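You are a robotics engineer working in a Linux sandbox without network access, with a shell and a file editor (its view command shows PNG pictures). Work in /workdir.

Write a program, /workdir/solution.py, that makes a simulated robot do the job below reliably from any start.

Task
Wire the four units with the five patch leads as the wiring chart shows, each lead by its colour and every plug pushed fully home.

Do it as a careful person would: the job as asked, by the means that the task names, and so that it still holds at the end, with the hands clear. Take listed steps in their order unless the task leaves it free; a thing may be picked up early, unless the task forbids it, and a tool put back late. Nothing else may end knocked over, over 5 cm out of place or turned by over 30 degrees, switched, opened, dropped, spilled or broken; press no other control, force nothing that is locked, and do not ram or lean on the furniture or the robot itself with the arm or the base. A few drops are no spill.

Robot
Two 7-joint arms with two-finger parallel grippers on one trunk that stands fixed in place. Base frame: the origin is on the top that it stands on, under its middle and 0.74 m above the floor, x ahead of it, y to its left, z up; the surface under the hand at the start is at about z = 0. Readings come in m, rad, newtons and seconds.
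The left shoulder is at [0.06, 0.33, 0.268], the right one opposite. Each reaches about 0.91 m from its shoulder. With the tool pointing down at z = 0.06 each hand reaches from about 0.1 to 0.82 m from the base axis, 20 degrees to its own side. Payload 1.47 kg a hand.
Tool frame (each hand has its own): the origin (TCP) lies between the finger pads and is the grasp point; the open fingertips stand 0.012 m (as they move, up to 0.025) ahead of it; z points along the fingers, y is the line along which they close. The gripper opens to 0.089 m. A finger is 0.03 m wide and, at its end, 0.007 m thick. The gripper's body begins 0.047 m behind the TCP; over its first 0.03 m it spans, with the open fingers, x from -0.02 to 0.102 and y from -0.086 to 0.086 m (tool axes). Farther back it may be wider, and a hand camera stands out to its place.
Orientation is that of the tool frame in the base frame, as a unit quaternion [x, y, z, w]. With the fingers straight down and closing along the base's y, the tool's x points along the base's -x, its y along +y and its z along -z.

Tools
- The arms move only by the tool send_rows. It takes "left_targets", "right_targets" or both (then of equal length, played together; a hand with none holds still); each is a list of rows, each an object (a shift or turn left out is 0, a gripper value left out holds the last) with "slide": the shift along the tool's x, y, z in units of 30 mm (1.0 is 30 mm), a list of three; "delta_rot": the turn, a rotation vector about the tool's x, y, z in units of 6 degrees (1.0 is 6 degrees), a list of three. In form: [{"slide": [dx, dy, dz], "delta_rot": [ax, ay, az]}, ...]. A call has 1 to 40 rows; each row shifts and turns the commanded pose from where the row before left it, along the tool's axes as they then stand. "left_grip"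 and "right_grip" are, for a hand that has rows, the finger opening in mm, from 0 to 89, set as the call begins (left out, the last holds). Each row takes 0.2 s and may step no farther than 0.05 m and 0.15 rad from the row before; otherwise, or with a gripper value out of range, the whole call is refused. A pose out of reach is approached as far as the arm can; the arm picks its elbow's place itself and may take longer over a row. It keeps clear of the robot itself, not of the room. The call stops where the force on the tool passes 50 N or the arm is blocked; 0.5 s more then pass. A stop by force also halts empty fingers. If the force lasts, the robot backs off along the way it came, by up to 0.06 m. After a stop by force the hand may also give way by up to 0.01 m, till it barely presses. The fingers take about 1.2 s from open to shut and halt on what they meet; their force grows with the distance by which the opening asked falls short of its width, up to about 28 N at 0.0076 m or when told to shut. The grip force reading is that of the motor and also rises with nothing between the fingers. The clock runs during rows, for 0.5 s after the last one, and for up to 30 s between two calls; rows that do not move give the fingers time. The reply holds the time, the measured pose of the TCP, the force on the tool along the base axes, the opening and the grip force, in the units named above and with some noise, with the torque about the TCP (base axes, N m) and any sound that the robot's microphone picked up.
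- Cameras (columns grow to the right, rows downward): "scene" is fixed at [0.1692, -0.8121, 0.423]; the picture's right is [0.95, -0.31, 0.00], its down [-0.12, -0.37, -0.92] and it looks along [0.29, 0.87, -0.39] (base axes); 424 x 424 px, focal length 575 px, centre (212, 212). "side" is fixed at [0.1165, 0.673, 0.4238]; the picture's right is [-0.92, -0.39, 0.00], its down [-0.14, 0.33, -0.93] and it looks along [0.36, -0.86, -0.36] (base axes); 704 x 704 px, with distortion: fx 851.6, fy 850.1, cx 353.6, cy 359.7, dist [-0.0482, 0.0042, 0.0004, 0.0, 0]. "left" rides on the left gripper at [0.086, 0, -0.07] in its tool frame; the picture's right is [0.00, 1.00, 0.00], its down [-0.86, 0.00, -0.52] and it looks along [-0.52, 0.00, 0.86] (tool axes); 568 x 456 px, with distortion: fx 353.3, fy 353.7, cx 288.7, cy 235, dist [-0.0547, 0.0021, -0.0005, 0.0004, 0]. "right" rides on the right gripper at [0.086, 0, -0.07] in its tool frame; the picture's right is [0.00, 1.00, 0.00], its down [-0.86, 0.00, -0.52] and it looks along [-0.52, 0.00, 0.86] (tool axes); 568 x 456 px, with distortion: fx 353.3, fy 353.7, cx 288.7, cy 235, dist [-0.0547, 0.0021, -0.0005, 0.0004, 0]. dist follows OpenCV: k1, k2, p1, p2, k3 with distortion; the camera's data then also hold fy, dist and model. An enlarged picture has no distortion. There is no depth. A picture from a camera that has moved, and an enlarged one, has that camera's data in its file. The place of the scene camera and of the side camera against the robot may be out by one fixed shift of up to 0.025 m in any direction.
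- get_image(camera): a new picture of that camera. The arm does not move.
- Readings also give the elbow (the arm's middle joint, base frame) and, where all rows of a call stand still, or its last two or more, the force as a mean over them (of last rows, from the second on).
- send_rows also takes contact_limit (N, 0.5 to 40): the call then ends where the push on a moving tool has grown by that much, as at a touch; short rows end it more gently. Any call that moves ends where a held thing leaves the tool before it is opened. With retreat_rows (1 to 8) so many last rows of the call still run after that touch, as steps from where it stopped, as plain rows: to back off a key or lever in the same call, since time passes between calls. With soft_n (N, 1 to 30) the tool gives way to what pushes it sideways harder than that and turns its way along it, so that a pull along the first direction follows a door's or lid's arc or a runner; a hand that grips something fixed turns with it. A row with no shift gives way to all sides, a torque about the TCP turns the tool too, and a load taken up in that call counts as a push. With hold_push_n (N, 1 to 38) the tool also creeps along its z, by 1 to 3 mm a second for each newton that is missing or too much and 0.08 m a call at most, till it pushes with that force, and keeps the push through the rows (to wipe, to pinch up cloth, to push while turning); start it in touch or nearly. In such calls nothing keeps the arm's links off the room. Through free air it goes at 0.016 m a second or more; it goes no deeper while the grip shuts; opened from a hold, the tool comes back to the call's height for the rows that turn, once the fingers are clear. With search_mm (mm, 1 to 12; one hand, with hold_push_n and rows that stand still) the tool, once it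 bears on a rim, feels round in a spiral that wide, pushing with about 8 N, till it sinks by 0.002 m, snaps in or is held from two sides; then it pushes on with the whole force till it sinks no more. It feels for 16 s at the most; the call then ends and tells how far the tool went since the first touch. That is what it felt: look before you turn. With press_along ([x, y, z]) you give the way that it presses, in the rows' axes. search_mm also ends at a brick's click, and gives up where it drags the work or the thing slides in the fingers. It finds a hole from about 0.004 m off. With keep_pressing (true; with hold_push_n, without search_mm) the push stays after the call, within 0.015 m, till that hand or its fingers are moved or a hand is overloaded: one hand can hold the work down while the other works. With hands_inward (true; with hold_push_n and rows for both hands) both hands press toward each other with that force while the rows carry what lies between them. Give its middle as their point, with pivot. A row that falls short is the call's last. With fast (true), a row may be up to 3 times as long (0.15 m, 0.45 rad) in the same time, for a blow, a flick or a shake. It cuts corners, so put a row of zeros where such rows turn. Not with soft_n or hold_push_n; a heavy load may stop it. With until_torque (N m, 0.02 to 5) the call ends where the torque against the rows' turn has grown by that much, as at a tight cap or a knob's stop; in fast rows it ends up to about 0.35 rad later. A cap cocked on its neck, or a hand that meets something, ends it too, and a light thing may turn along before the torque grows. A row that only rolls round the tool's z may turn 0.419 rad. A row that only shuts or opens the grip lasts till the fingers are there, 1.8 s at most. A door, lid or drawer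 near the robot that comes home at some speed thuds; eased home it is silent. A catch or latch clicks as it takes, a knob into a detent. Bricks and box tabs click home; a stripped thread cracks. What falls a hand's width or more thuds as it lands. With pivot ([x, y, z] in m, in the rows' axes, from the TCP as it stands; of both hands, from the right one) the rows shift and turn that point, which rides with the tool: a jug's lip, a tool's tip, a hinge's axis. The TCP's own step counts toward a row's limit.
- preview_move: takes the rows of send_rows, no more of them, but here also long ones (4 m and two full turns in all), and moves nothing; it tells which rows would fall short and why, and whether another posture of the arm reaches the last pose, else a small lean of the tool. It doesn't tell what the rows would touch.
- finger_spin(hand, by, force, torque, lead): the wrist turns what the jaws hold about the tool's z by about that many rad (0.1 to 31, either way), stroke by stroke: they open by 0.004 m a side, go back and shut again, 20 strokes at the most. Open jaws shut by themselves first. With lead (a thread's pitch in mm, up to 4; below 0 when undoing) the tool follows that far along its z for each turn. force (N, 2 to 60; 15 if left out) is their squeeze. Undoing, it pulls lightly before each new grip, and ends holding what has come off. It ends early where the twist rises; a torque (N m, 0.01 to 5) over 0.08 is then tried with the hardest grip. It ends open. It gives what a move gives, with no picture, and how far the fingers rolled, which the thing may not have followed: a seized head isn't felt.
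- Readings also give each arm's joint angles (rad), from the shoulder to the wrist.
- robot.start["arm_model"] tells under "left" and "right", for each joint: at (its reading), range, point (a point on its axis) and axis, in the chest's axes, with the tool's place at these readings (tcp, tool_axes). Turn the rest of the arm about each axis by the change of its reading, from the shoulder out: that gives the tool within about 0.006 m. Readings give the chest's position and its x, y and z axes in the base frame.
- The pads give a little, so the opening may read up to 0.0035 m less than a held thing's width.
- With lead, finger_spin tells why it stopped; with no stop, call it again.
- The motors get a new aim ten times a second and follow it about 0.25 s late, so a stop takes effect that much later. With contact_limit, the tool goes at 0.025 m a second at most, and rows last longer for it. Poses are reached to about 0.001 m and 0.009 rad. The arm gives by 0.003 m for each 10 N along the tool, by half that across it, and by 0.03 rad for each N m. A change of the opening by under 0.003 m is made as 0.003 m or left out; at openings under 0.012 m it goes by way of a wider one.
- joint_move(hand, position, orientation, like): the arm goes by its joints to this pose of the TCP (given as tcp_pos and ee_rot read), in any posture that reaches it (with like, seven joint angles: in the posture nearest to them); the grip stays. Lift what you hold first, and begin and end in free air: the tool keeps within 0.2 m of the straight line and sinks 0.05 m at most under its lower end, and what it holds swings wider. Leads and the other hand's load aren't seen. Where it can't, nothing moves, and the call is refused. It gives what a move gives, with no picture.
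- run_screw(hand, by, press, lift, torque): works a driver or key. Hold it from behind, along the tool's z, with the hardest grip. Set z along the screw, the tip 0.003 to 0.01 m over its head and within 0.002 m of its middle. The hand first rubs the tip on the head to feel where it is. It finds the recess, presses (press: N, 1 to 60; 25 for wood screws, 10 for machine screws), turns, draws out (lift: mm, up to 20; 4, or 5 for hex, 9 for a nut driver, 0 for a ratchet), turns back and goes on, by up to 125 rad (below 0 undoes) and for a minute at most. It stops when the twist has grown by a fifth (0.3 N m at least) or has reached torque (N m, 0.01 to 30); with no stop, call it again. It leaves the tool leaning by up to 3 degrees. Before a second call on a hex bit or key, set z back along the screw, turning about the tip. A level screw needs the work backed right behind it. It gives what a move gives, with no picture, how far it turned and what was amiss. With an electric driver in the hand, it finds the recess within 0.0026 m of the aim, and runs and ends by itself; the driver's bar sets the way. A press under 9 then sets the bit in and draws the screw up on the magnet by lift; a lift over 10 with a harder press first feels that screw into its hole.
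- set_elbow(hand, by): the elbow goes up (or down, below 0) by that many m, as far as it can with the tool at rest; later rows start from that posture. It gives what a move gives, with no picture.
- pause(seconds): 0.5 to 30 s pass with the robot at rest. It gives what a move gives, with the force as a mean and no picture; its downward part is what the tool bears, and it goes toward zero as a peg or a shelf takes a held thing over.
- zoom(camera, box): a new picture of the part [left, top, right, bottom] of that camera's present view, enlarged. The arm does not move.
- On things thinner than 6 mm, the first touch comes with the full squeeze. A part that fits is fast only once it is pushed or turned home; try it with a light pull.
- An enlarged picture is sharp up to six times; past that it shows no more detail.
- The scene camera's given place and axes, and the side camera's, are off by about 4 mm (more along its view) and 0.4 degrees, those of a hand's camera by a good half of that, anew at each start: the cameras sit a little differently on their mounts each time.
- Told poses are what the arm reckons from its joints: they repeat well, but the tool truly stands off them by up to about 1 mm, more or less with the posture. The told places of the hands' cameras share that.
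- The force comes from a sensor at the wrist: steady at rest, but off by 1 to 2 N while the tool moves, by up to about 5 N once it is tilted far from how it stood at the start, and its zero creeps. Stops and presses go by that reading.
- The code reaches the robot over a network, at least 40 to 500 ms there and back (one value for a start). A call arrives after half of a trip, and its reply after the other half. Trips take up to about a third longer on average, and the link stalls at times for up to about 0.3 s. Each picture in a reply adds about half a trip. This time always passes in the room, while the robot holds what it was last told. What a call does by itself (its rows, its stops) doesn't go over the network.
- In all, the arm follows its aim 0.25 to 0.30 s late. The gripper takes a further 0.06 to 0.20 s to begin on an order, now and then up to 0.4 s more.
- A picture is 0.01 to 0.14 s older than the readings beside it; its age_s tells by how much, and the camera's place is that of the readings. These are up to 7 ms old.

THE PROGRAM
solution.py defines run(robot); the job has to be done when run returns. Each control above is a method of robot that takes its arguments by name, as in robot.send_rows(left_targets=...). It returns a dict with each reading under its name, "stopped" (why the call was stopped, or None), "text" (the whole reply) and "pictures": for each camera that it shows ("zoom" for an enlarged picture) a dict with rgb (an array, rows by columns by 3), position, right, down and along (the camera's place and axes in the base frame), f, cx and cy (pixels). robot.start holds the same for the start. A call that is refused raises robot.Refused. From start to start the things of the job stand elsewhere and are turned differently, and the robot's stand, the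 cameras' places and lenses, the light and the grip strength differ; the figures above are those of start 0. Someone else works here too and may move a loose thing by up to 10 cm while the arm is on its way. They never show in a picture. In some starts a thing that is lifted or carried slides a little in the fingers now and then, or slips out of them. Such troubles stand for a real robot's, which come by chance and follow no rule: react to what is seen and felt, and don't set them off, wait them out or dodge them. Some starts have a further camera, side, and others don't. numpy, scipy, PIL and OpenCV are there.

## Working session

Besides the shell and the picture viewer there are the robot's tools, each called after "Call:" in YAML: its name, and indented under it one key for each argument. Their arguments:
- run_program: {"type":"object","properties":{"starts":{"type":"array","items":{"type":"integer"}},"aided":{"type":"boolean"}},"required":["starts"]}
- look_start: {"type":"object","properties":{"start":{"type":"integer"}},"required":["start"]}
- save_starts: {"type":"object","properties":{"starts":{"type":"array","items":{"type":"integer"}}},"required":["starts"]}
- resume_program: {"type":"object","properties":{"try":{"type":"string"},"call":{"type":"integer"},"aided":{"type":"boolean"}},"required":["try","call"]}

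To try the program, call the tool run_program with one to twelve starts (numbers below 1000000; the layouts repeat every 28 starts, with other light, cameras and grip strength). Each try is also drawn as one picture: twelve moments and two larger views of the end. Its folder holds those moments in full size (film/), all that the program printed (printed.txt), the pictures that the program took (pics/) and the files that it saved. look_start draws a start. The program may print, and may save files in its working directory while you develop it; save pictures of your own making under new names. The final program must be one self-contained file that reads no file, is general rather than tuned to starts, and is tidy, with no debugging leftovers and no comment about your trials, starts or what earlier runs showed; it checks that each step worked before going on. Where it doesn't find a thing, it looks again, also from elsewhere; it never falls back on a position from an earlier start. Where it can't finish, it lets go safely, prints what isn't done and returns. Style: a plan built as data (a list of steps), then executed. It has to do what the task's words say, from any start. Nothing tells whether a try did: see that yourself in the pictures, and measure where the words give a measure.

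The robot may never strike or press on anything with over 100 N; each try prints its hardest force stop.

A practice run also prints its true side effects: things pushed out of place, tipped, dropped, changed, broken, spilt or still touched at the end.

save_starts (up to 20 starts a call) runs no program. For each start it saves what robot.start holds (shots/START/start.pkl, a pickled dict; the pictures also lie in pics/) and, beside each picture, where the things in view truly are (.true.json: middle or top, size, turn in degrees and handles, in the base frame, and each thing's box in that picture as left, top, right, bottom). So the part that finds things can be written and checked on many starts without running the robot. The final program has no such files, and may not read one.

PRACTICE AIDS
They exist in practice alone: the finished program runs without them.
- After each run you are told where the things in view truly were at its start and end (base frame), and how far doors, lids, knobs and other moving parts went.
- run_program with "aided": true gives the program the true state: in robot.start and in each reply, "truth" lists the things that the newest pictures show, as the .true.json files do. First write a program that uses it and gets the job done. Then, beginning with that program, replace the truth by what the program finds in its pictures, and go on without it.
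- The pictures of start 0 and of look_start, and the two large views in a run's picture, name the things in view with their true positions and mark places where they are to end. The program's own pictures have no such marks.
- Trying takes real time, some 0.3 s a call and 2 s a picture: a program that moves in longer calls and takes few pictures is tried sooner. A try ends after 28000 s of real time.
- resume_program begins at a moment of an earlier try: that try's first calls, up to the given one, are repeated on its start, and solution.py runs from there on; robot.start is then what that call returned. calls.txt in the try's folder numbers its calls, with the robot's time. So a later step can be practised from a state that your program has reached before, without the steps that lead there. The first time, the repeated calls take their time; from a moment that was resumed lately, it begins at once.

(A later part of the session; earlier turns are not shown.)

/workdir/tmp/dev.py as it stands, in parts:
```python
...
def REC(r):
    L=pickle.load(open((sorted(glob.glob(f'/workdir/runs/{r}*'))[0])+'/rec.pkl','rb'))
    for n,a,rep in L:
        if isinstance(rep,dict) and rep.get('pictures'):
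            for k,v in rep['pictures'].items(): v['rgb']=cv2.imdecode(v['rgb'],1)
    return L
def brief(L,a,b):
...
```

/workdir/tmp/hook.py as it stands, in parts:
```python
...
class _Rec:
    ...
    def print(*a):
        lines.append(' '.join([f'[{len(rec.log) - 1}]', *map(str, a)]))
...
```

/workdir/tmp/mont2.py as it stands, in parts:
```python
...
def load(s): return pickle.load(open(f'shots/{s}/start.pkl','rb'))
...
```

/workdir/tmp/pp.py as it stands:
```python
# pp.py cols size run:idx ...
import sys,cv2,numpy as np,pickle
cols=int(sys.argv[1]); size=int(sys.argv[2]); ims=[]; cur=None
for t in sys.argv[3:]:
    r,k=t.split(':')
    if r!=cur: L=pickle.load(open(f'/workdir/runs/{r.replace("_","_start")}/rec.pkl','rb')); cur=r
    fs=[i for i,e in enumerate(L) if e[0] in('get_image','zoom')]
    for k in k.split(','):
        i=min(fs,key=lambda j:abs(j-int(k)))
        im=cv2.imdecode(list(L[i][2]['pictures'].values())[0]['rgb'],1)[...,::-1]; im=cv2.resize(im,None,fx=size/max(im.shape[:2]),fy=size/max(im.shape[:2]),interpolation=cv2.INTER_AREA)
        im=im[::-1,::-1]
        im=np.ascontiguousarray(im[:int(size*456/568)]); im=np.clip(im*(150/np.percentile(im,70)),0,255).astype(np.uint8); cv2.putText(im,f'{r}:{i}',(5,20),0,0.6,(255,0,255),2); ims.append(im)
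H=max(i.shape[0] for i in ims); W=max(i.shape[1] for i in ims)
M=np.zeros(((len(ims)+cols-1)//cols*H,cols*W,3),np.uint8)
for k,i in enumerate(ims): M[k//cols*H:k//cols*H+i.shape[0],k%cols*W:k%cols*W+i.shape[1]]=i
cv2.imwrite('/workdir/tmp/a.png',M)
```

Call:
run_program:
  starts: [113,114,115,122]

```text
start 113: the program ran to its end; ended at 1502 s after 554 calls; force stops 0; side effects: none; picture: runs/026_start113/film.png
truly, at the start (base frame, m): orange patch lead middle [0.303, 0.066, 0.003]; orange patch plug middle [0.414, 0.109, 0.007], turned -85.0 degrees; orange patch plug middle [0.42, 0.044, 0.007], turned -84.0 degrees; green patch lead middle [0.306, -0.158, 0.004]; green patch plug middle [0.419, -0.122, 0.007], turned -89.0 degrees; green patch plug middle [0.42, -0.188, 0.007], turned -89.0 degrees; yellow patch lead middle [0.389, 0.222, 0.005]; yellow patch plug middle [0.476, 0.288, 0.007], turned -57.0 degrees; yellow patch plug middle [0.512, 0.233, 0.007], turned -57.0 degrees; blue patch lead middle [0.211, -0.178, 0.003]; blue patch plug middle [0.329, -0.165, 0.007], turned -100.0 degrees; blue patch plug middle [0.318, -0.23, 0.007], turned -100.0 degrees; red patch lead middle [0.226, 0.055, 0.004]; red patch plug middle [0.35, 0.048, 0.007], turned -105.0 degrees; red patch plug middle [0.319, -0.007, 0.007], turned -104.0 degrees; small parts carton middle [0.575, 0.258, 0.045], turned -88.0 degrees
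truly, at the end (base frame, m): orange patch lead middle [0.303, 0.066, 0.003]; orange patch plug middle [0.414, 0.109, 0.007], turned -85.0 degrees; orange patch plug middle [0.42, 0.044, 0.007], turned -84.0 degrees; green patch lead middle [0.339, 0.01, 0.018]; green patch plug middle [0.45, 0.064, 0.036], turned -90.0 degrees; green patch plug middle [0.45, -0.044, 0.036], turned -90.0 degrees; yellow patch lead middle [0.351, -0.077, 0.024]; yellow patch plug middle [0.45, 0.02, 0.036], turned -90.0 degrees; yellow patch plug middle [0.45, -0.196, 0.036], turned -90.0 degrees; blue patch lead middle [0.342, -0.163, 0.018]; blue patch plug middle [0.45, -0.088, 0.036], turned -90.0 degrees; blue patch plug middle [0.451, -0.24, 0.036], turned -90.0 degrees; red patch lead middle [0.342, -0.21, 0.019]; red patch plug middle [0.451, -0.132, 0.036], turned -90.0 degrees; red patch plug middle [0.451, -0.284, 0.036], turned -90.0 degrees; wiring chart middle [0.645, -0.016, 0.148], turned -92.0 degrees
[554] OUT OF TIME
[554] real 1502 cpu 57 pictures 164

start 114: the program ran to its end; ended at 1460 s after 628 calls; force stops 0; side effects: none; picture: runs/026_start114/film.png
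truly, at the start (base frame, m): orange patch lead middle [0.27, 0.086, 0.003]; orange patch plug middle [0.388, 0.104, 0.007], turned -97.0 degrees; orange patch plug middle [0.379, 0.038, 0.007], turned -97.0 degrees; green patch lead middle [0.257, -0.233, 0.003]; green patch plug middle [0.347, -0.154, 0.007], turned -66.0 degrees; green patch plug middle [0.374, -0.214, 0.007], turned -67.0 degrees; yellow patch lead middle [0.376, 0.305, 0.003]; yellow patch plug middle [0.498, 0.302, 0.007], turned -113.0 degrees; yellow patch plug middle [0.472, 0.242, 0.007], turned -113.0 degrees; blue patch lead middle [0.292, -0.288, 0.005]; blue patch plug middle [0.41, -0.293, 0.007], turned -108.0 degrees; blue patch plug middle [0.391, -0.356, 0.007], turned -108.0 degrees; red patch lead middle [0.319, -0.164, 0.004]; red patch plug middle [0.419, -0.099, 0.007], turned -73.0 degrees; red patch plug middle [0.437, -0.162, 0.007], turned -73.0 degrees; small parts carton middle [0.575, 0.258, 0.045], turned -88.0 degrees
truly, at the end (base frame, m): orange patch lead middle [0.338, 0.145, 0.018]; orange patch plug middle [0.45, 0.178, 0.036], turned -90.0 degrees; orange patch plug middle [0.45, 0.108, 0.036], turned -90.0 degrees; green patch lead middle [0.421, -0.043, 0.045]; green patch plug middle [0.45, -0.044, 0.036], turned -90.0 degrees; green patch plug middle [0.45, 0.064, 0.036], turned 90.0 degrees; yellow patch lead middle [0.35, -0.093, 0.023]; yellow patch plug middle [0.45, 0.02, 0.036], turned -90.0 degrees; yellow patch plug middle [0.451, -0.196, 0.036], turned -90.0 degrees; blue patch lead middle [0.343, -0.161, 0.022]; blue patch plug middle [0.451, -0.24, 0.036], turned 90.0 degrees; blue patch plug middle [0.451, -0.088, 0.036], turned 90.0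 degrees; red patch lead middle [0.342, -0.208, 0.018]; red patch plug middle [0.451, -0.132, 0.036], turned -90.0 degrees; red patch plug middle [0.451, -0.284, 0.036], turned -90.0 degrees; brass thumb nut middle [0.297, 0.379, 0.009], turned -90.0 degrees
[626] == retire  1 1452.9
[628] real 1565 cpu 66 pictures 181

start 115: the program ran to its end; ended at 1518 s after 657 calls; force stops 0; side effects: patch blue b is still touched; picture: runs/026_start115/film.png
truly, at the start (base frame, m): orange patch lead middle [0.269, 0.114, 0.004]; orange patch plug middle [0.387, 0.089, 0.007], turned -117.0 degrees; orange patch plug middle [0.354, 0.032, 0.007], turned -118.0 degrees; green patch lead middle [0.241, -0.146, 0.008]; green patch plug middle [0.343, -0.17, 0.008], turned -120.0 degrees; green patch plug middle [0.353, -0.19, 0.007], turned -100.0 degrees; yellow patch lead middle [0.26, 0.167, 0.004]; yellow patch plug middle [0.373, 0.205, 0.007], turned -89.0 degrees; yellow patch plug middle [0.374, 0.138, 0.007], turned -88.0 degrees; blue patch lead middle [0.145, -0.189, 0.004]; blue patch plug middle [0.255, -0.133, 0.007], turned -78.0 degrees; blue patch plug middle [0.262, -0.224, 0.007], turned -92.0 degrees; red patch lead middle [0.246, -0.083, 0.003]; red patch plug middle [0.345, -0.018, 0.007], turned -72.0 degrees; red patch plug middle [0.365, -0.08, 0.007], turned -74.0 degrees; small parts carton middle [0.575, 0.258, 0.045], turned -88.0 degrees
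truly, at the end (base frame, m): orange patch lead middle [0.338, 0.144, 0.023]; orange patch plug middle [0.45, 0.178, 0.036], turned 131.0 degrees; orange patch plug middle [0.45, 0.108, 0.036], turned -90.0 degrees; green patch lead middle [0.339, 0.01, 0.018]; green patch plug middle [0.45, 0.064, 0.036], turned -90.0 degrees; green patch plug middle [0.451, -0.044, 0.036], turned -90.0 degrees; yellow patch lead middle [0.353, -0.089, 0.021]; yellow patch plug middle [0.45, 0.02, 0.036], turned -90.0 degrees; yellow patch plug middle [0.451, -0.196, 0.036], turned 90.0 degrees; blue patch lead middle [0.265, -0.16, 0.014]; blue patch plug middle [0.263, -0.04, 0.01], turned -89.0 degrees; blue patch plug middle [0.428, -0.241, 0.037], turned -90.0 degrees; red patch lead middle [0.342, -0.207, 0.018]; red patch plug middle [0.45, -0.132, 0.036], turned -90.0 degrees; red patch plug middle [0.451, -0.284, 0.036], turned -90.0 degrees; brass thumb nut middle [0.297, 0.379, 0.009], turned -90.0 degrees
[657] OUT OF TIME
[657] real 1674 cpu 78 pictures 194

start 122: the program ran to its end; ended at 1147 s after 578 calls; force stops 0; side effects: none; picture: runs/026_start122/film.png
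truly, at the start (base frame, m): orange patch lead middle [0.308, 0.107, 0.006]; orange patch plug middle [0.429, 0.108, 0.007], turned -113.0 degrees; orange patch plug middle [0.403, 0.047, 0.007], turned -112.0 degrees; green patch lead middle [0.225, -0.166, 0.003]; green patch plug middle [0.343, -0.153, 0.007], turned -100.0 degrees; green patch plug middle [0.332, -0.218, 0.007], turned -100.0 degrees; yellow patch lead middle [0.221, 0.052, 0.004]; yellow patch plug middle [0.307, 0.135, 0.007], turned -63.0 degrees; yellow patch plug middle [0.338, 0.076, 0.007], turned -63.0 degrees; blue patch lead middle [0.322, -0.269, 0.003]; blue patch plug middle [0.412, -0.187, 0.007], turned -69.0 degrees; blue patch plug middle [0.435, -0.249, 0.007], turned -69.0 degrees; red patch lead middle [0.254, 0.009, 0.004]; red patch plug middle [0.37, -0.019, 0.007], turned -118.0 degrees; red patch plug middle [0.338, -0.076, 0.007], turned -121.0 degrees; small parts carton middle [0.575, 0.258, 0.045], turned -88.0 degrees
truly, at the end (base frame, m): orange patch lead middle [0.342, 0.13, 0.02]; orange patch plug middle [0.45, 0.178, 0.036], turned -90.0 degrees; orange patch plug middle [0.45, 0.108, 0.036], turned -90.0 degrees; green patch lead middle [0.339, 0.008, 0.018]; green patch plug middle [0.45, 0.064, 0.036], turned -90.0 degrees; green patch plug middle [0.451, -0.044, 0.036], turned -90.0 degrees; yellow patch lead middle [0.349, -0.088, 0.022]; yellow patch plug middle [0.45, 0.02, 0.036], turned -90.0 degrees; yellow patch plug middle [0.451, -0.196, 0.036], turned -90.0 degrees; blue patch lead middle [0.343, -0.171, 0.018]; blue patch plug middle [0.451, -0.088, 0.036], turned -90.0 degrees; blue patch plug middle [0.451, -0.24, 0.036], turned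 -90.0 degrees; red patch lead middle [0.343, -0.208, 0.021]; red patch plug middle [0.45, -0.132, 0.036], turned -90.0 degrees; red patch plug middle [0.451, -0.284, 0.036], turned -93.0 degrees; brass thumb nut middle [0.297, 0.379, 0.009], turned -90.0 degrees
[576] == retire  1 1139.8
[578] real 1317 cpu 58 pictures 172
```

```bash
cd /workdir && cat > tmp/lg.sh <<'E'
#!/bin/bash
# lg.sh RUN : condensed log
grep -v -E "pushed 21.*snap|leant|entered| aim | socket | check |mounts|rack|calibrate|find_units|read_chart|covered \[\] $|touch" runs/$1/log.txt | awk '/ loose /{l=$0; next} {if(l!="" && $0 ~ /pinch|covered|:|== lay|== plug/ && p !~ /==/){print l}; l=""; print; p=$0}' | cut -c1-${2:-170}
E
chmod +x tmp/lg.sh; tmp/lg.sh 026_start113
```

```text
[26] == find_leads  1 50.9
[39] order green blue red yellow orange 42.0 over ['ro', 'gb'] loops ['rg', 'rb', 'oy', 'yr', 'yg', 'yb', 'gr', 'go', 'bg']
[39] == plug_in green 1 73.3
[50] take green [ 416.4 -122.7    5.9] 1 pitch 2 again [ 0.4 -0.3 -0. ] 1.00
[50]   grasp [6.0, 22.0, 1.5] entry [0, 0]  0.00 plain 0.00
[52]   shut 14.0 [-0.1  0.   0. ]
[68] == plug_in green 2 143.1
[78] take green [ 413.2 -177.3    5.6] -34 pitch -0 again [ 1.  -0.2 -0. ] 0.94
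[78]   grasp [6.0, 22.0, 1.5] entry [0, 0]  0.00 plain 0.00
[80]   shut 14.0 [ 0.   0.1 -0.1]
[95] == plug_in green 3 202.5
[95] == plug_in blue 1 202.5
[105] take blue [ 338.7 -101.6    5.9] 14 pitch 1 again [ 0.4 -0.3 -0. ] 1.00
[105]   grasp [6.0, 22.0, 1.5] entry [0, 0]  0.00 plain 0.00
[107]   shut 14.0 [0.  0.  0.1]
[121] == plug_in blue 2 259.7
[131] take blue [ 325.4 -232.9    4.7] -56 pitch 3 again [ 0.6 -1.  -0. ] 1.00
[131]   grasp [6.0, 22.0, 1.5] entry [0, 0]  0.00 plain 0.00
[133]   shut 14.0 [ 0.1 -0.1  0. ]
[146] == plug_in blue 3 315.4
[146] == plug_in red 1 315.4
[151]   covered ['green'] 
[151] == lay_afresh red 1 324.3
[159] pinch red left [162.  90.   4.] 48 open 17.5 off 8 cost 0.38
[163]   shut 3.6 [-0.4 -0.3  0.5]
[166]   landing [ 340. -115.    7.] -0 tool 90 cost 0.33
[172] loose r(335 -155 6 1)(320 -46 7 8) o(417 43 6 7)(412 109 6 5) y(473 286 7 32)(509 231 7 32)
[172] == plug_in red 2 411.9
[177]   covered ['blue'] 
[177] == lay_afresh red 1 422.5
[185] pinch red right [ 150. -110.    4.] -101 open 17.5 off 7 cost 0.39
[189]   shut 3.6 [-0.1 -0.7  0.5]
[192]   landing [ 351. -335.    7.] -60 tool -150 cost 0.43
[194] lay_afresh: the plug slipped out of the fingers
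[197] == lay_afresh red 2 511.5
[215] pinch red right [ 237. -192.    7.] -122 open 17.5 off 4 cost 0.41
[219]   shut 3.6 [-0.3 -0.7  0.2]
[222]   landing [ 351. -315.    7.] -60 tool -150 cost 0.41
[229] loose r(291 -326 7 -63)(394 -284 7 -53) o(417 42 7 7)(411 109 7 5) y(473 286 6 33)(510 231 6 32)
[229] == plug_in red 3 627.0
[239] take red [ 392.8 -283.7    7.6] -53 pitch -9 again [ 0.4 -0.5 -0. ] 1.00
[239]   grasp [6.0, 22.0, 1.5] entry [0, 0] barred 0.00 plain 0.00
[241]   shut 14.0 [-0.1  0.   0.1]
[254] == plug_in red 4 683.6
[264] take red [ 290.6 -329.4    5.7] -71 pitch 3 again [ 0.2 -0.4 -0. ] 1.00
[264]   grasp [6.0, 22.0, 1.5] entry [0, 0]  0.00 plain 0.00
[266]   shut 0.0 [0.  0.1 0. ]
[267] plug_in: the fingers shut to 0.0 mm at the red plug
[268] == plug_in red 5 714.7
[278] take red [ 290.4 -329.2    5.5] -71 pitch 2 again [ 0.8 -0.4 -0. ] 1.00
[278]   grasp [6.0, 22.0, 1.5] entry [0, 0] sweep 0.30 plain 0.70
[282]   shut 0.0 [0.1 0.1 0.1]
[283] plug_in: the fingers shut to 0.0 mm at the red plug
[284] == plug_in red 6 748.8
[294] take red [ 290.5 -329.4    5. ] -71 pitch 3 again [ 0.9 -0.3 -0. ] 1.00
[294]   grasp [6.0, 22.0, 1.5] entry [0, -12] sweep 0.34 plain 0.70
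[298]   shut 0.0 [ 0.1  0.3 -0.2]
[299] plug_in: the fingers shut to 0.0 mm at the red plug
[300] == plug_in red 7 782.1
[304] == unplug 6 1 788.4
[307]   shut 14.0 [0.2 1.4 0. ]
[310] lay down at [ 340. -155.    7.] 0.099
[321] == lay_afresh red 1 830.9
[329] pinch red left [ 164. -168.    2.] 44 open 17.5 off 13 cost 0.48
[334]   shut 3.6 [0.4 0.1 0.4]
[337]   landing [ 310. -115.    7.] -0 tool 90 cost 0.39
[343] loose r(258 -29 7 11)(313 -156 7 1) o(410 109 7 6)(416 43 7 5) y(473 286 6 33)(510 231 6 32)
[343] == plug_in red 8 918.6
[348]   covered ['blue'] 
[354] take red [ 315.2 -156.4    5.6] 3 pitch 1 again [ 0.3 -0.1 -0. ] 1.00
[354]   grasp [6.0, 22.0, 1.5] entry [0, 0] barred 0.00 plain 0.00
[356]   shut 14.0 [ 0.  -0.1  0. ]
[374] == plug_in red 9 987.6
[384] take red [265.3 -35.6   5.8] 85 pitch 4 again [ 0.8 -0.1 -0. ] 1.00
[384]   grasp [6.0, 22.0, 1.5] entry [0, 0]  notbare 0.00 plain 0.00
[386]   shut 14.0 [0.2 0.1 0.1]
[401] == plug_in red 10 1049.2
[401] == plug_in yellow 1 1049.2
[410] == lay_afresh yellow 1 1064.4
[418] lay_afresh: there is no free stretch of the yellow cord
[419] == lay_afresh yellow 2 1082.3
[427] pinch yellow left [325. 193.   3.] 130 open 17.5 off 15 cost 0.47
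[431]   shut 3.6 [-0.3 -0.1  0.2]
[434]   landing [349. 185.   7.] 15 tool 105 cost 0.36
[436] lay_afresh: the plug slipped out of the fingers
[438] == lay_afresh yellow 3 1175.8
[457] pinch yellow left [155. 130.   3.] 122 open 17.5 off 14 cost 0.41
[461]   shut 3.6 [ 0.3  0.  -0.1]
[464]   landing [349. 185.   7.] 15 tool 105 cost 0.36
[471] loose o(410 110 7 4)(415 44 7 3) y(343 122 7 22)(328 213 7 24)
[471] == plug_in yellow 2 1299.0
[483] take yellow [344.4 122.1   6.8] 23 pitch 0 again [0.4 0.  0. ] 1.00
[483]   grasp [6.0, 22.0, 5.0] entry [0, 0] barred notbare 0.03 plain 0.38
[485]   shut 14.0 [-0.1  0.   0.4]
[488] lay down at [230. -55.   7.] 0.019
[491] == plug_in yellow 3 1355.5
[502] take yellow [281.6 143.6   5.9] 35 pitch 1 again [ 0.4 -0.4  0. ] 1.00
[502]   grasp [6.0, 22.0, 1.5] entry [0, 0]  0.00 plain 0.00
[504]   shut 14.0 [-0.2  0.1 -0.2]
[517] == plug_in yellow 4 1418.1
[528] take yellow [238.1 -75.2   5.7] -79 pitch 4 again [ 0.2 -0.6 -0. ] 1.00
[528]   grasp [6.0, 22.0, 1.5] entry [0, 0]  0.00 plain 0.00
[530]   shut 14.0 [0.  0.1 0. ]
[546] == plug_in yellow 5 1487.6
[546] == plug_in orange 1 1487.6
[551]   covered ['green'] 
[551] == lay_afresh orange 1 1496.8
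[554] OUT OF TIME
[554] real 1502 cpu 57 pictures 164
```

```bash
cd /workdir && python3 - <<'E'
exec(open('tmp/dev.py').read())
L=REC('026_start113')
brief(L,163,172); print(); brief(L,189,197); print(); brief(L,262,267); print(); brief(L,431,438)
E
python3 tmp/pp.py 4 560 026_113:166,172,175,177,192,200,222,229,337,346,434,471
```

```text
163 348.2 {'left_targets': 1, 'left_grip': 0.0} [162.4  89.2  25.7] yaw 47.8 tilt 0.0 F [-0.4, -0.3, 0.5] w 3.6  
164 361.8 {'left_targets': 18, 'contact_limit': 5} [163.   89.6 330.1] yaw 47.4 tilt 0.1 F [-0.1, 0.0, 0.2] w 3.6  
165 372.4 {'left_targets': 14, 'contact_limit': 5} [ 261.2 -120.4  330.4] yaw -0.1 tilt -15.2 F [-0.2, 0.1, 0.2] w 3.6  
166 get_image {'camera': 'left'}
167 395.6 {'left_targets': 39, 'contact_limit': 5} [ 151.3 -114.4   49.6] yaw 90.0 tilt 0.0 F [0.0, 0.0, 0.5] w 3.6  
168 397.4 {'left_targets': 4, 'contact_limit': 3} [ 150.3 -114.8   32. ] yaw 90.0 tilt 0.0 F [0.0, 0.0, 0.6] w 3.6  
169 399.1 {'left_targets': 1, 'left_grip': 22.0} [ 150.4 -114.8   32.2] yaw 90.0 tilt 0.0 F [0.0, -0.2, 0.5] w 21.6  
170 407.6 {'left_targets': 5, 'contact_limit': 3} [ 151.  -114.3  221.2] yaw 90.1 tilt -0.2 F [0.2, -0.1, 0.3] w 21.6  
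171 411.9 {'left_targets': 17, 'left_grip': 89.0} [ 274.6 -114.5  219. ] yaw -0.0 tilt -15.1 F [0.1, -0.1, 0.3] w 88.8  
172 get_image {'camera': 'left'}

189 448.0 {'right_targets': 1, 'right_grip': 0.0} [ 149.9 -110.1   25.1] yaw -101.4 tilt 0.0 F [-0.1, -0.7, 0.5] w 3.6  
190 461.7 {'right_targets': 18, 'contact_limit': 5} [ 150.1 -110.4  330.9] yaw -101.4 tilt 0.0 F [0.1, -0.4, 0.1] w 2.8  
191 467.5 {'right_targets': 19, 'contact_limit': 5} [ 260.1 -119.6  329.4] yaw 0.1 tilt -14.9 F [0.0, -0.5, 0.0] w 2.5  
192 get_image {'camera': 'right'}
193 492.8 {'right_targets': 40, 'contact_limit': 5} [ 288.5 -226.3  124.5] yaw -149.7 tilt 0.1 F [-0.1, -0.6, 0.4] w 0.8  
194 498.2 {'right_targets': 8, 'contact_limit': 5} [ 256.1 -171.1   50.5] yaw -149.7 tilt 0.1 F [-0.2, -0.6, 0.4] w 0.8  
195 500.9 {'right_targets': 5, 'contact_limit': 3} [ 256.2 -171.    28.9] yaw -149.7 tilt 0.1 F [-0.5, -0.8, 2.6] w 0.8  stopped in row 5 (right hand): the force on the tool changed by as muc
196 502.9 {'right_targets': 1, 'right_grip': 50.0} [ 256.1 -171.    28.5] yaw -149.7 tilt 0.1 F [-0.3, -0.4, 0.4] w 50.4  
197 511.5 {'right_targets': 5, 'contact_limit': 3} [ 256.2 -171.6  219.7] yaw -149.7 tilt 0.1 F [-0.3, -0.5, 0.2] w 50.4  

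262 get_image {'camera': 'right'}
263 700.6 {'right_targets': 15, 'right_grip': 22.0} [ 290.6 -329.1   85.4] yaw -71.0 tilt -0.2 F [-0.4, -0.8, 0.4] w 21.6  
264 get_image {'camera': 'right'}
265 704.0 {'right_targets': 16, 'contact_limit': 5, 'right_grip': 22.0} [ 287.6 -323.7   75.4] yaw -71.0 tilt 0.3 F [-0.4, -0.7, 0.4] w 21.6  
266 706.2 {'right_targets': 1, 'right_grip': 0.0} [ 287.6 -323.6   75.4] yaw -71.0 tilt 0.2 F [-0.4, -0.6, 0.4] w 0.0  
267 707.9 {'right_targets': 1, 'right_grip': 22.0} [ 287.6 -323.6   75.4] yaw -71.0 tilt 0.2 F [-0.3, -0.6, 0.4] w 22.1  

431 1108.4 {'left_targets': 1, 'left_grip': 0.0} [325.7 192.8  25.3] yaw 129.7 tilt -0.2 F [-0.3, -0.1, 0.2] w 3.6  
432 1121.9 {'left_targets': 18, 'contact_limit': 5} [326.8 191.4 330. ] yaw 129.8 tilt 0.2 F [0.1, -0.2, -0.4] w 3.1  
433 1134.9 {'left_targets': 23, 'contact_limit': 5} [259.2 -87.9 330.5] yaw 0.0 tilt -14.9 F [0.0, -0.1, -0.3] w 2.8  
434 get_image {'camera': 'left'}
435 1165.9 {'left_targets': 40, 'contact_limit': 5} [165.7 137.2  49.5] yaw 105.0 tilt -0.1 F [0.3, -0.1, 0.0] w 0.0  
436 1167.1 {'left_targets': 1, 'contact_limit': 5} [165.8 137.1  49.7] yaw 105.0 tilt -0.1 F [0.2, -0.1, 0.0] w 0.0  
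437 1170.5 {'left_targets': 5, 'contact_limit': 3} [165.8 136.9 113.7] yaw 105.0 tilt -0.2 F [0.1, 0.0, -0.3] w 0.0  stopped in row 2 (left hand): the held thing left the tool; the comman
438 1175.8 {'left_targets': 3, 'contact_limit': 3} [165.3 137.1 220. ] yaw 105.0 tilt -0.2 F [0.2, -0.2, -0.3] w 0.0  
```

View /workdir/tmp/a.png

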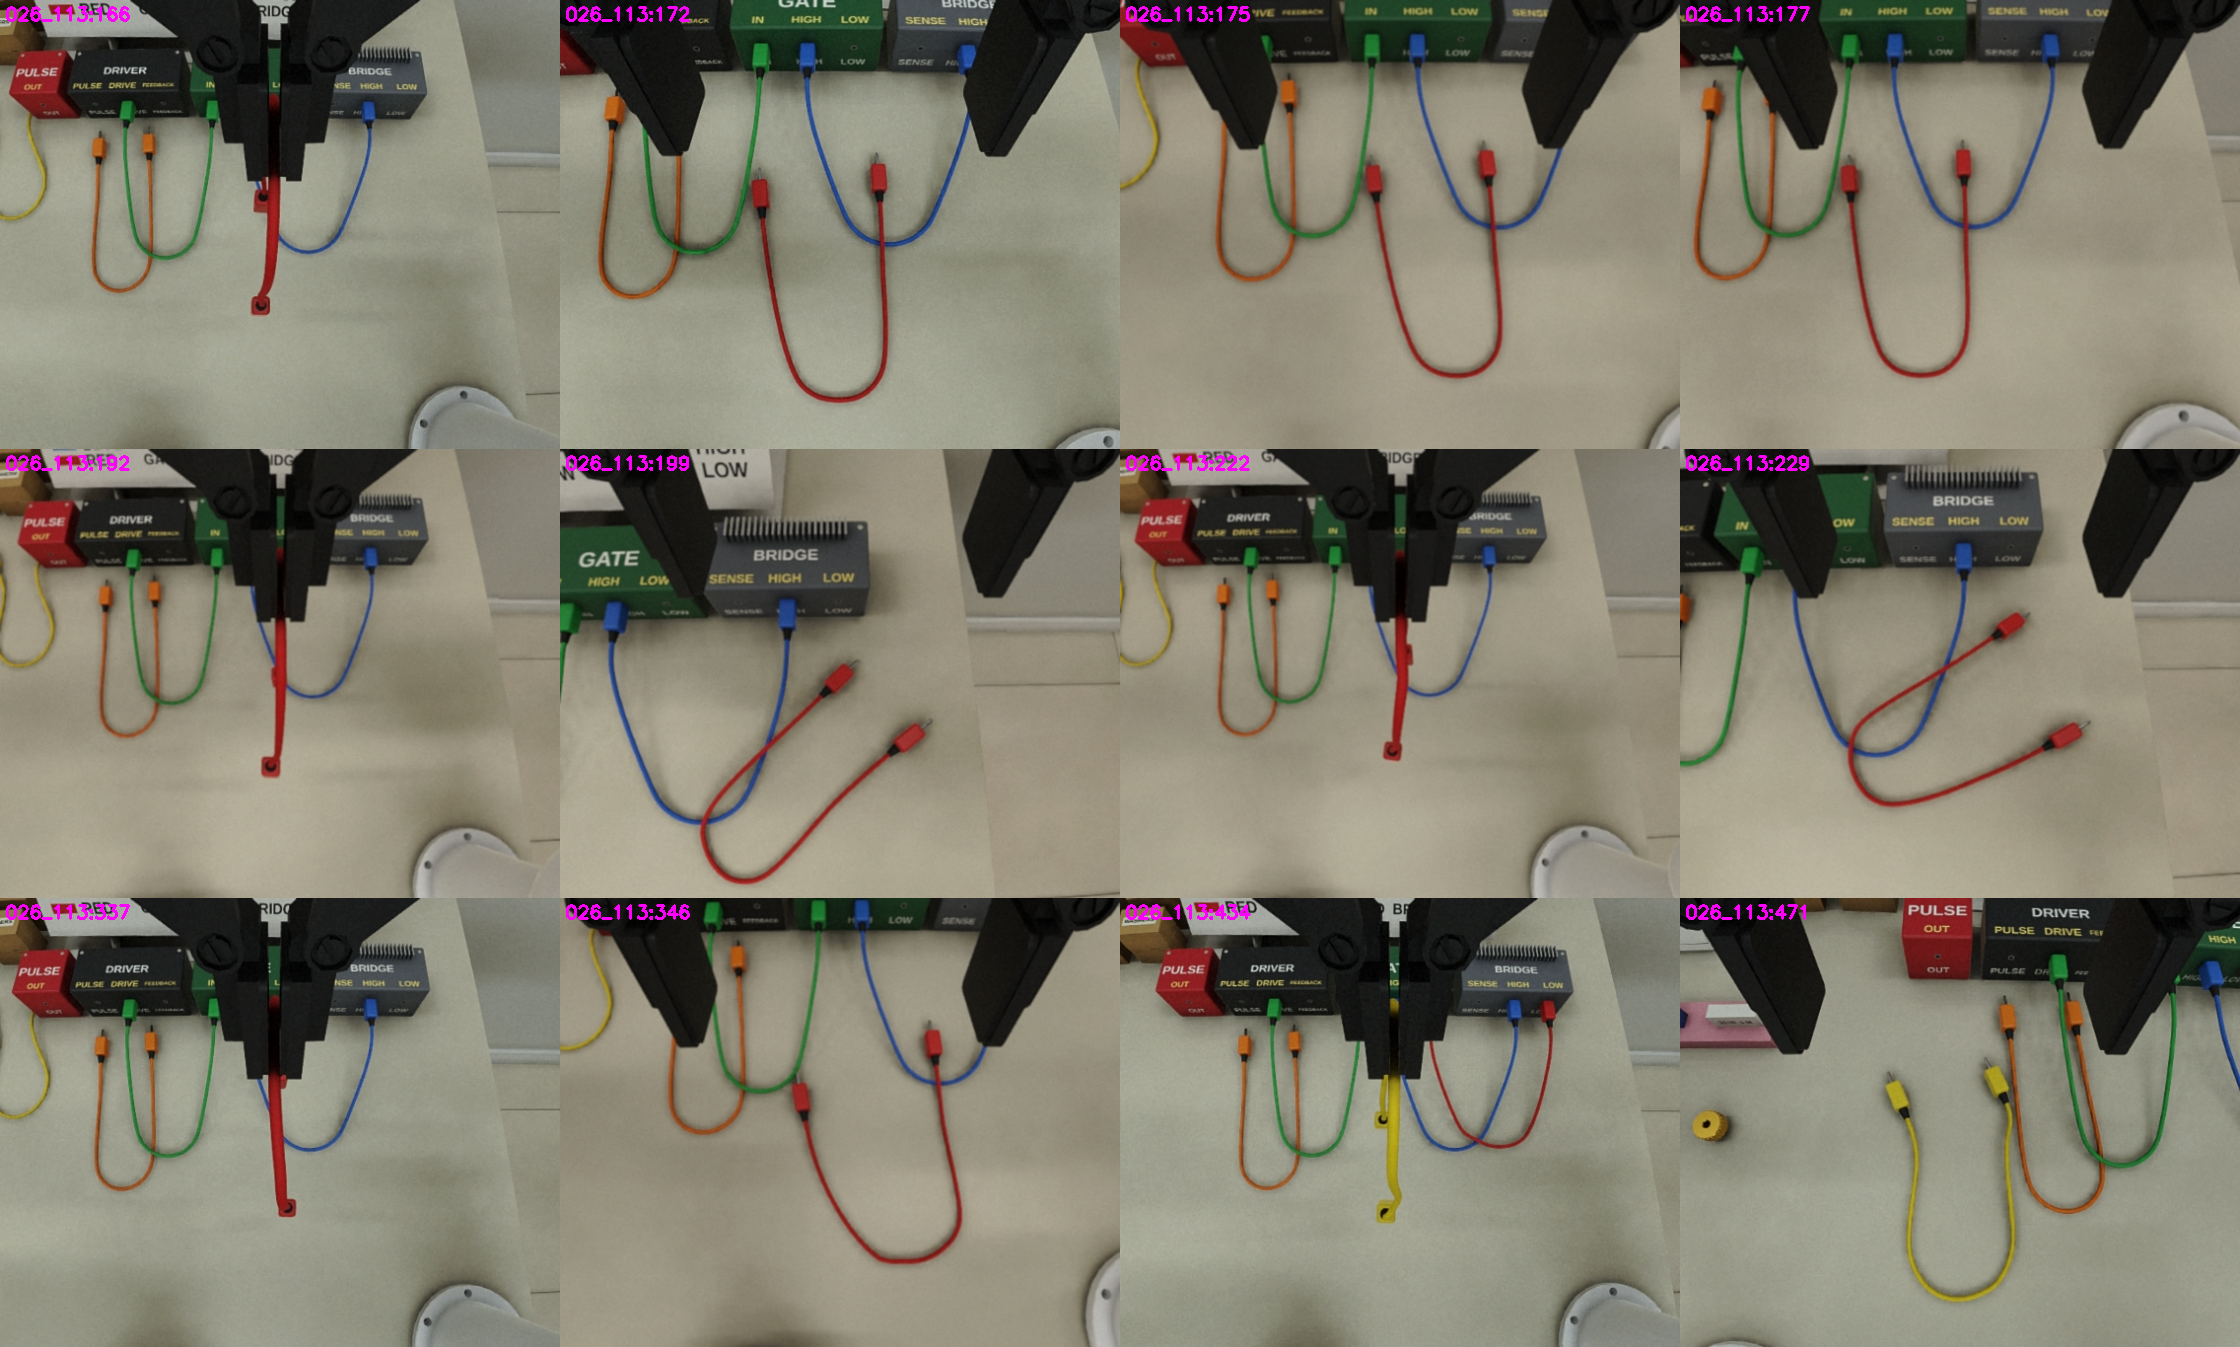

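```bash
cd /workdir && cat > tmp/t52.py <<'E'
exec(open('/workdir/tmp/dev.py').read())
for d in sorted(sum([glob.glob(f'/workdir/runs/{p}*') for p in sys.argv[1:]],[])):
    T=open(d+'/log.txt').read(); L=pickle.load(open(d+'/rec.pkl','rb'))
    for m in re.finditer(r'\[(\d+)\] pinch (\w+) (\w+) (.*)',T):
        i=int(m[1]); h=m[3]
        js=[j for j in range(i+1,min(i+9,len(L))) if L[j][1].get(h+'_grip')==0]
        if not js: print(d[-8:],i,'no shut'); continue
        j=js[0]; t0=L[j][2]['time_s']; out=[]; z=L[j][2][h+'_tcp_pos'][2]*1000; ff=L[j][2][h+'_finger_force']
        while j<len(L) and not L[j][1].get(h+'_grip'):
            if L[j][0]=='send_rows': out.append(f"{L[j][2]['time_s']-t0:.0f}:{L[j][2][h+'_width']*1000:.1f}")
            j+=1
        print(d[-3:],i,m[2][0],h[0],m[4][:46],f'z{z:.1f} f{ff:.0f}',' '.join(out[:7]))
E
python3 tmp/t52.py 026; for s in 114 115 122; do echo; echo "#### $s"; tmp/lg.sh 026_start$s | grep -v -E "take |grasp |shut 1[34]" ; done
```

```text
113 159 r l [162.  90.   4.] 48 open 17.5 off 8 cost 0.38 z25.7 f27 0:3.6 14:3.6 24:3.6 47:3.6 49:3.6
113 185 r r [ 150. -110.    4.] -101 open 17.5 off 7 cost  z25.1 f26 0:3.6 14:2.8 20:2.5 45:0.8 50:0.8 53:0.8
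113 215 r r [ 237. -192.    7.] -122 open 17.5 off 4 cost  z25.3 f27 0:3.6 14:3.6 19:3.6 44:3.6 49:3.6 51:3.6
113 329 r l [ 164. -168.    2.] 44 open 17.5 off 13 cost 0 z25.5 f27 0:3.6 14:3.6 19:3.6 42:3.6 44:3.6
113 427 y l [325. 193.   3.] 130 open 17.5 off 15 cost 0.4 z25.3 f27 0:3.6 14:3.1 26:2.8 58:0.0 59:0.0 62:0.0 67:0.0
113 457 y l [155. 130.   3.] 122 open 17.5 off 14 cost 0.4 z25.6 f27 0:3.6 14:3.1 25:3.1 57:2.5 58:2.5 60:2.5
114 89 r r [ 218. -149.    2.] -135 open 17.5 off 4 cost  z25.2 f28 0:3.6 13:3.6 19:3.6 42:3.2 43:3.2
start114 162 no shut
start114 175 no shut
114 188 b r [ 307. -326.    2.] -18 open 17.5 off 104 cost z25.3 f27 0:3.6 13:3.2 23:3.2 46:3.2 47:3.2
114 261 b r [213.  16.   2.] -24 open 17.5 off 8 cost 0.41 z25.2 f28 0:3.6 13:3.2 20:3.2 42:3.2 43:3.2 44:3.2
114 400 g l [ 211. -217.    2.] 28 open 17.5 off 43 cost 0 z24.9 f28 0:3.6 13:2.7 24:2.0 32:0.4 38:0.0
114 439 g l [228. 117.   3.] 25 open 17.5 off 5 cost 0.36 z25.3 f28 0:3.2 13:3.2 19:3.2 42:3.2 43:3.2
114 537 y l [310. 336.   3.] 43 open 17.5 off 6 cost 0.33 z25.0 f28 0:3.6 13:3.6 32:3.2 56:3.2 57:3.2
115 52 r r [178. -79.   2.] -119 open 17.5 off 15 cost 0. z25.6 f28 0:3.7 13:2.8 18:2.8 42:2.8 43:2.5
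115 150 y r [185. 168.   9.] -96 open 17.5 off 2 cost 0.58 z25.0 f28 0:3.7 13:3.1 25:2.5 48:0.3 55:0.0 56:0.0
115 179 y r [115. -96.   2.] -22 open 17.5 off 20 cost 0.4 z25.3 f28 0:3.1 13:2.5 20:1.5 29:0.3 33:0.3
115 206 y l [262.  21.   3.] -16 open 17.5 off 95 cost 0.9 z25.3 f28 0:3.1 13:3.1 19:3.1 41:3.1 43:3.1
115 344 g r [ 172. -121.    2.] -122 open 17.5 off 11 cost z25.3 f28 0:3.7 13:2.8 21:2.8 43:2.5 44:2.5
115 421 g r [165. -44.   3.] -45 open 17.5 off 9 cost 0.38 z25.6 f28 0:3.7 13:3.1 19:3.1 39:3.1 41:3.1 43:3.1
115 602 b r [153. -93.   2.] -137 open 17.5 off 22 cost 0. z25.0 f28 0:3.7 13:1.9 22:0.9 27:0.3
115 629 b r [ 133. -122.   11.] -86 open 17.5 off 88 cost  z25.3 f28 0:2.8 13:2.8 19:2.8 38:2.8 43:2.8 44:2.8
122 263 r r [ 233. -131.    6.] -70 open 17.5 off 7 cost 0 z25.2 f28 0:3.6 13:3.1 16:3.1 41:3.1 46:3.1 47:3.1
122 342 r l [ 156. -170.    2.] 42 open 17.5 off 7 cost 0. z25.3 f27 0:3.6 13:2.9 19:2.4 42:0.5 49:0.0 50:0.0 54:0.0
122 383 r l [ 145. -146.    2.] 54 open 17.5 off 86 cost 0 z25.5 f28 0:3.1 13:2.9 19:2.4 34:0.0 36:0.0 40:0.0 42:0.0
122 488 y r [168. -28.   3.] -46 open 17.5 off 21 cost 0.4 z25.1 f28 0:3.6 13:3.1 19:3.1 42:3.1 44:3.1

#### 114
[26] == find_leads  1 41.2
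[39] order red blue orange green yellow 43.0 over ['rg', 'bg'] loops ['rg', 'rb', 'ob', 'yr', 'yg', 'go', 'br', 'bg']
[39] == plug_in red 1 59.8
[68] == plug_in red 2 116.5
[72]   covered ['green', 'blue'] 
[72] == unplug 9 1 121.1
[78] lay down at [ 341. -284.    7.] 0.200
[81] == lay_afresh red 1 149.8
[89] pinch red right [ 218. -149.    2.] -135 open 17.5 off 4 cost 0.36
[93]   shut 3.6 [-0.1  0.3 -0.3]
[96]   landing [330. -74.   7.] -0 tool -90 cost 0.19
[102] loose r(311 -23 6 1)(324 -118 7 2) o(376 38 7 -5)(385 104 7 -4) y(469 242 4 -22)(494 303 5 -22) g(344 -155 6 22)(372 -216 5 22) b(387 -354 7 -22)(407 -279 7 -20)
[102] == plug_in red 3 230.5
[126] == plug_in red 4 280.2
[150] == plug_in red 5 329.3
[150] == plug_in blue 1 329.3
[154]   covered ['red'] 
[154] == lay_afresh blue 1 334.0
[162] pinch blue right [ 283. -317.    3.] -19 open 17.5 off 78 cost 0.78
[166] lay_afresh: the fingers meet something at the blue cord
[167] == lay_afresh blue 2 369.0
[175] pinch blue right [ 259. -235.    4.] -3 open 12.5 off 36 cost 0.90
[179] lay_afresh: the fingers meet something at the blue cord
[180] == lay_afresh blue 3 402.7
[188] pinch blue right [ 307. -326.    2.] -18 open 17.5 off 104 cost 0.94
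[192]   shut 3.6 [-0.3  0.  -0.3]
[195]   landing [330. -74.   7.] -0 tool -90 cost 0.16
[201] loose o(376 38 7 -5)(385 104 7 -6) y(469 242 4 -22)(494 303 5 -22) g(344 -156 6 25)(371 -215 6 24) b(319 -132 7 -43)(159 -157 7 -77)
[201] == plug_in blue 2 482.8
[215] plug_in: the left hand did not get to [ 0.16 -0.16  0.08]: it fell short
[216] == plug_in blue 3 511.8
[231] plug_in: the left hand did not get to [ 0.16 -0.16  0.08]: it fell short
[232] == plug_in blue 4 544.2
[247] plug_in: the left hand did not get to [ 0.16 -0.16  0.08]: it fell short
[248] == plug_in blue 5 576.7
[253] == lay_afresh blue 1 585.4
[261] pinch blue right [213.  16.   2.] -24 open 17.5 off 8 cost 0.41
[265]   shut 3.6 [0.1 0.  0. ]
[268]   landing [310. -54.   7.] -15 tool -105 cost 0.25
[275] loose o(376 39 7 -6)(384 104 7 -7) y(469 242 4 -22)(494 303 5 -22) g(370 -215 6 15) b(251 -126 7 -35)(310 -28 6 -37)
[275] == plug_in blue 6 663.9
[301] == plug_in blue 7 716.5
[327] == plug_in blue 8 770.8
[327] == plug_in orange 1 770.8
[359] == plug_in orange 2 830.6
[387] == plug_in orange 3 882.4
[387] == plug_in green 1 882.4
[392]   covered ['red', 'blue'] 
[392] == lay_afresh green 1 890.0
[400] pinch green left [ 211. -217.    2.] 28 open 17.5 off 43 cost 0.70
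[405]   shut 3.6 [ 0.  -0.3  0.4]
[407] lay_afresh: the plug slipped out of the fingers
[411] == lay_afresh green 2 961.1
[439] pinch green left [228. 117.   3.] 25 open 17.5 off 5 cost 0.36
[443]   shut 3.2 [0.  0.3 0.7]
[446]   landing [340.   6.   7.] -0 tool 90 cost 0.14
[452] loose y(469 242 5 -22)(494 304 5 -22) g(251 -10 7 -89)(324 -1 7 -24)
[452] == plug_in green 2 1068.8
[480] == plug_in green 3 1120.8
[492] plug_in: the fingers meet something at the green plug
[493] == plug_in green 4 1151.8
[510]   shut 19.6 [ 0.3 -0.1  0.2]
[516]   searched 9.5 [-4.5 -0.3  1.9] [-0.2  0.3 -0.1] stopped in row 3 (right hand): it sank and bears again, or is held from two sides; the commanded pose is now the me
[524] == plug_in green 5 1218.7
[524] == plug_in yellow 1 1218.7
[529]   covered ['red'] 
[529] == lay_afresh yellow 1 1226.8
[537] pinch yellow left [310. 336.   3.] 43 open 17.5 off 6 cost 0.33
[541]   shut 3.6 [-0.2  0.5  0.6]
[544]   landing [350.   6.   7.] -0 tool 90 cost 0.14
[550] loose y(322 75 7 -1)(347 -21 7 -2)
[550] == plug_in yellow 2 1317.2
[577] == plug_in yellow 3 1371.8
[605] == plug_in yellow 4 1425.3
[626] == retire  1 1452.9
[628] real 1565 cpu 66 pictures 181

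#### 115
[26] == find_leads  1 40.2
[39] order red yellow orange green blue 62.0 over ['oy', 'yo', 'gr', 'bg'] loops ['rg', 'oy', 'yr', 'yg', 'gr', 'go', 'br', 'bg']
[39] == plug_in red 1 57.4
[44]   covered ['green'] 
[44] == lay_afresh red 1 69.0
[52] pinch red right [178. -79.   2.] -119 open 17.5 off 15 cost 0.44
[56]   shut 3.7 [0.  0.1 0.3]
[59]   landing [350. -73.   7.] -0 tool -90 cost 0.17
[65] loose r(300 20 7 20)(360 -77 7 5) o(350 35 7 -26)(383 91 8 -27) y(371 140 7 2)(371 205 7 4) g(347 -187 7 -11)(341 -169 7 -31) b(256 -222 7 -4)(249 -133 7 14)
[65] == plug_in red 2 149.5
[83] lay down at [ 340. -283.    7.] 0.012
[86] plug_in: the red plug has shifted too far in the fingers
[87] == plug_in red 3 211.2
[112] == plug_in red 4 256.5
[137] == plug_in red 5 305.1
[137] == plug_in yellow 1 305.1
[142]   covered ['orange'] 
[142] == lay_afresh yellow 1 312.2
[150] pinch yellow right [185. 168.   9.] -96 open 17.5 off 2 cost 0.58
[155]   shut 3.7 [ 0.7  0.1 -0.3]
[158]   landing [350. -53.   7.] -0 tool -90 cost 0.12
[159] lay_afresh: the plug slipped out of the fingers
[161] == lay_afresh yellow 2 392.2
[179] pinch yellow right [115. -96.   2.] -22 open 17.5 off 20 cost 0.42
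[183]   shut 3.1 [-0.1  0.2  0. ]
[185] lay_afresh: the plug slipped out of the fingers
[189] == lay_afresh yellow 3 473.0
[206] pinch yellow left [262.  21.   3.] -16 open 17.5 off 95 cost 0.98
[210]   shut 3.1 [-0.2  0.2  0.5]
[213]   landing [330. -53.   7.] -0 tool 90 cost 0.24
[219] loose o(354 43 7 -36)(367 98 6 -10) y(260 -7 7 -14)(284 -78 8 -83) g(344 -168 7 -32)(350 -189 7 -11) b(251 -161 7 -7)(262 -225 7 4)
[219] == plug_in yellow 2 561.5
[232]   shut 19.5 [ 0.3 -0.1  0.3]
[247] == plug_in yellow 3 618.9
[274] == plug_in yellow 4 674.8
[274] == plug_in orange 1 674.8
[303] == plug_in orange 2 724.2
[331] == plug_in orange 3 775.8
[331] == plug_in green 1 775.8
[336]   covered ['red', 'yellow', 'blue'] 
[336] == lay_afresh green 1 783.2
[344] pinch green right [ 172. -121.    2.] -122 open 17.5 off 11 cost 0.39
[348]   shut 3.7 [-0.2 -0.1 -0.1]
[351]   landing [320.  27.   7.] -0 tool -90 cost 0.26
[357] loose g(287 106 7 11)(318 9 7 7) b(245 -169 7 -1)(259 -222 6 6)
[357] == plug_in green 2 863.0
[385] == plug_in green 3 914.5
[389]   covered ['orange'] 
[389] == unplug 4 1 918.8
[395] lay down at [350. -63.   7.] 0.182
[413] == lay_afresh green 1 967.3
[421] pinch green right [165. -44.   3.] -45 open 17.5 off 9 cost 0.38
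[425]   shut 3.7 [-0.3  0.   0.3]
[428]   landing [290.  27.   7.] -30 tool -120 cost 0.32
[435] loose g(228 -13 7 -36)(306 57 7 -35) b(244 -169 7 -4)(259 -223 6 1)
[435] == plug_in green 4 1044.2
[463] == plug_in green 5 1100.2
[488] == plug_in green 6 1144.9
[488] == plug_in blue 1 1144.9
[515] == plug_in blue 2 1194.8
[527]   shut 0.0 [0.  0.2 0. ]
[528] plug_in: the fingers shut to 0.0 mm at the blue plug
[529] == plug_in blue 3 1216.2
[543]   shut 0.0 [-0.2 -0.3  0.1]
[544] plug_in: the fingers shut to 0.0 mm at the blue plug
[545] == plug_in blue 4 1239.0
[559]   shut 0.0 [0.  0.  0.1]
[560] plug_in: the fingers shut to 0.0 mm at the blue plug
[561] == plug_in blue 5 1260.7
[565] == unplug 5 1 1264.0
[571] lay down at [350. -93.   7.] 0.057
[593] == lay_afresh blue 1 1319.6
[602] pinch blue right [153. -93.   2.] -137 open 17.5 off 22 cost 0.48
[606]   shut 3.7 [-0.6 -0.5 -0.3]
[607] lay_afresh: the plug slipped out of the fingers
[611] == lay_afresh blue 2 1380.6
[629] pinch blue right [ 133. -122.   11.] -86 open 17.5 off 88 cost 0.96
[633]   shut 2.8 [-0.3  0.1 -0.3]
[636]   landing [ 220. -133.    7.] -60 tool -150 cost 0.50
[643] loose b(211 -67 6 28)(127 -84 7 -18)
[643] == plug_in blue 6 1478.8
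[657] OUT OF TIME
[657] real 1674 cpu 78 pictures 194

#### 122
[26] == find_leads  1 37.1
[39] order orange green blue red yellow 60.0 over ['ry', 'oy', 'yr', 'gb'] loops ['rg', 'rb', 'oy', 'yr', 'yg', 'yb', 'gr', 'go', 'gy', 'bg']
[39] == plug_in orange 1 53.5
[64] == plug_in orange 2 99.2
[91] == plug_in orange 3 143.8
[91] == plug_in green 1 143.8
[118] == plug_in green 2 197.2
[144] == plug_in green 3 245.3
[144] == plug_in blue 1 245.3
[170] == plug_in blue 2 289.7
[199] == plug_in blue 3 333.2
[199] == plug_in red 1 333.2
[228] == plug_in red 2 388.1
[232]   covered ['yellow', 'green'] 
[232] == unplug 9 1 392.3
[238] lay down at [ 340. -284.    7.] 0.012
[254] == lay_afresh red 1 434.0
[263] pinch red right [ 233. -131.    6.] -70 open 17.5 off 7 cost 0.38
[267]   shut 3.6 [0.1 0.  0.2]
[270]   landing [ 350. -334.    7.] -60 tool -150 cost 0.43
[277] loose r(273 -332 7 -44)(386 -321 7 -58) y(335 41 7 61)(299 129 7 55)
[277] == plug_in red 3 518.7
[302] == plug_in red 4 564.5
[310] == unplug 6 1 572.3
[317] lay down at [ 340. -164.    7.] 0.129
[333] == lay_afresh red 1 615.5
[342] pinch red left [ 156. -170.    2.] 42 open 17.5 off 7 cost 0.45
[348]   shut 3.6 [ 0.  -0.2  0.1]
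[351]   landing [ 350. -134.    7.] -0 tool 90 cost 0.23
[352] lay_afresh: the plug slipped out of the fingers
[354] == lay_afresh red 2 691.6
[374] lay_afresh: there is no free stretch of the red cord
[375] == lay_afresh red 3 728.3
[383] pinch red left [ 145. -146.    2.] 54 open 17.5 off 86 cost 0.90
[388]   shut 3.1 [0.1 0.2 0.3]
[391]   landing [350. -54.   7.] -0 tool 90 cost 0.24
[392] lay_afresh: the plug slipped out of the fingers
[393] == plug_in red 5 785.4
[420] lay down at [230. -84.   7.] 0.018
[423] == plug_in red 6 847.4
[436]   shut 18.7 [-0.3 -0.2 -0.1]
[451] == plug_in red 7 904.2
[476] == plug_in red 8 951.8
[476] == plug_in yellow 1 951.8
[480]   covered ['orange'] 
[480] == lay_afresh yellow 1 956.5
[488] pinch yellow right [168. -28.   3.] -46 open 17.5 off 21 cost 0.45
[492]   shut 3.6 [ 0.6 -0.5  0.3]
[495]   landing [360. -34.   7.] -0 tool -90 cost 0.20
[501] loose y(324 -116 7 -12)(363 -12 7 -5)
[501] == plug_in yellow 2 1031.1
[529] == plug_in yellow 3 1077.9
[555] == plug_in yellow 4 1119.7
[576] == retire  1 1139.8
[578] real 1317 cpu 58 pictures 172
```

```bash
cd /workdir && python3 tmp/pp.py 4 560 026_114:41,72,154,392,529 026_115:336,389,519 026_122:203,232,306,480
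```

```text
(no output)
```

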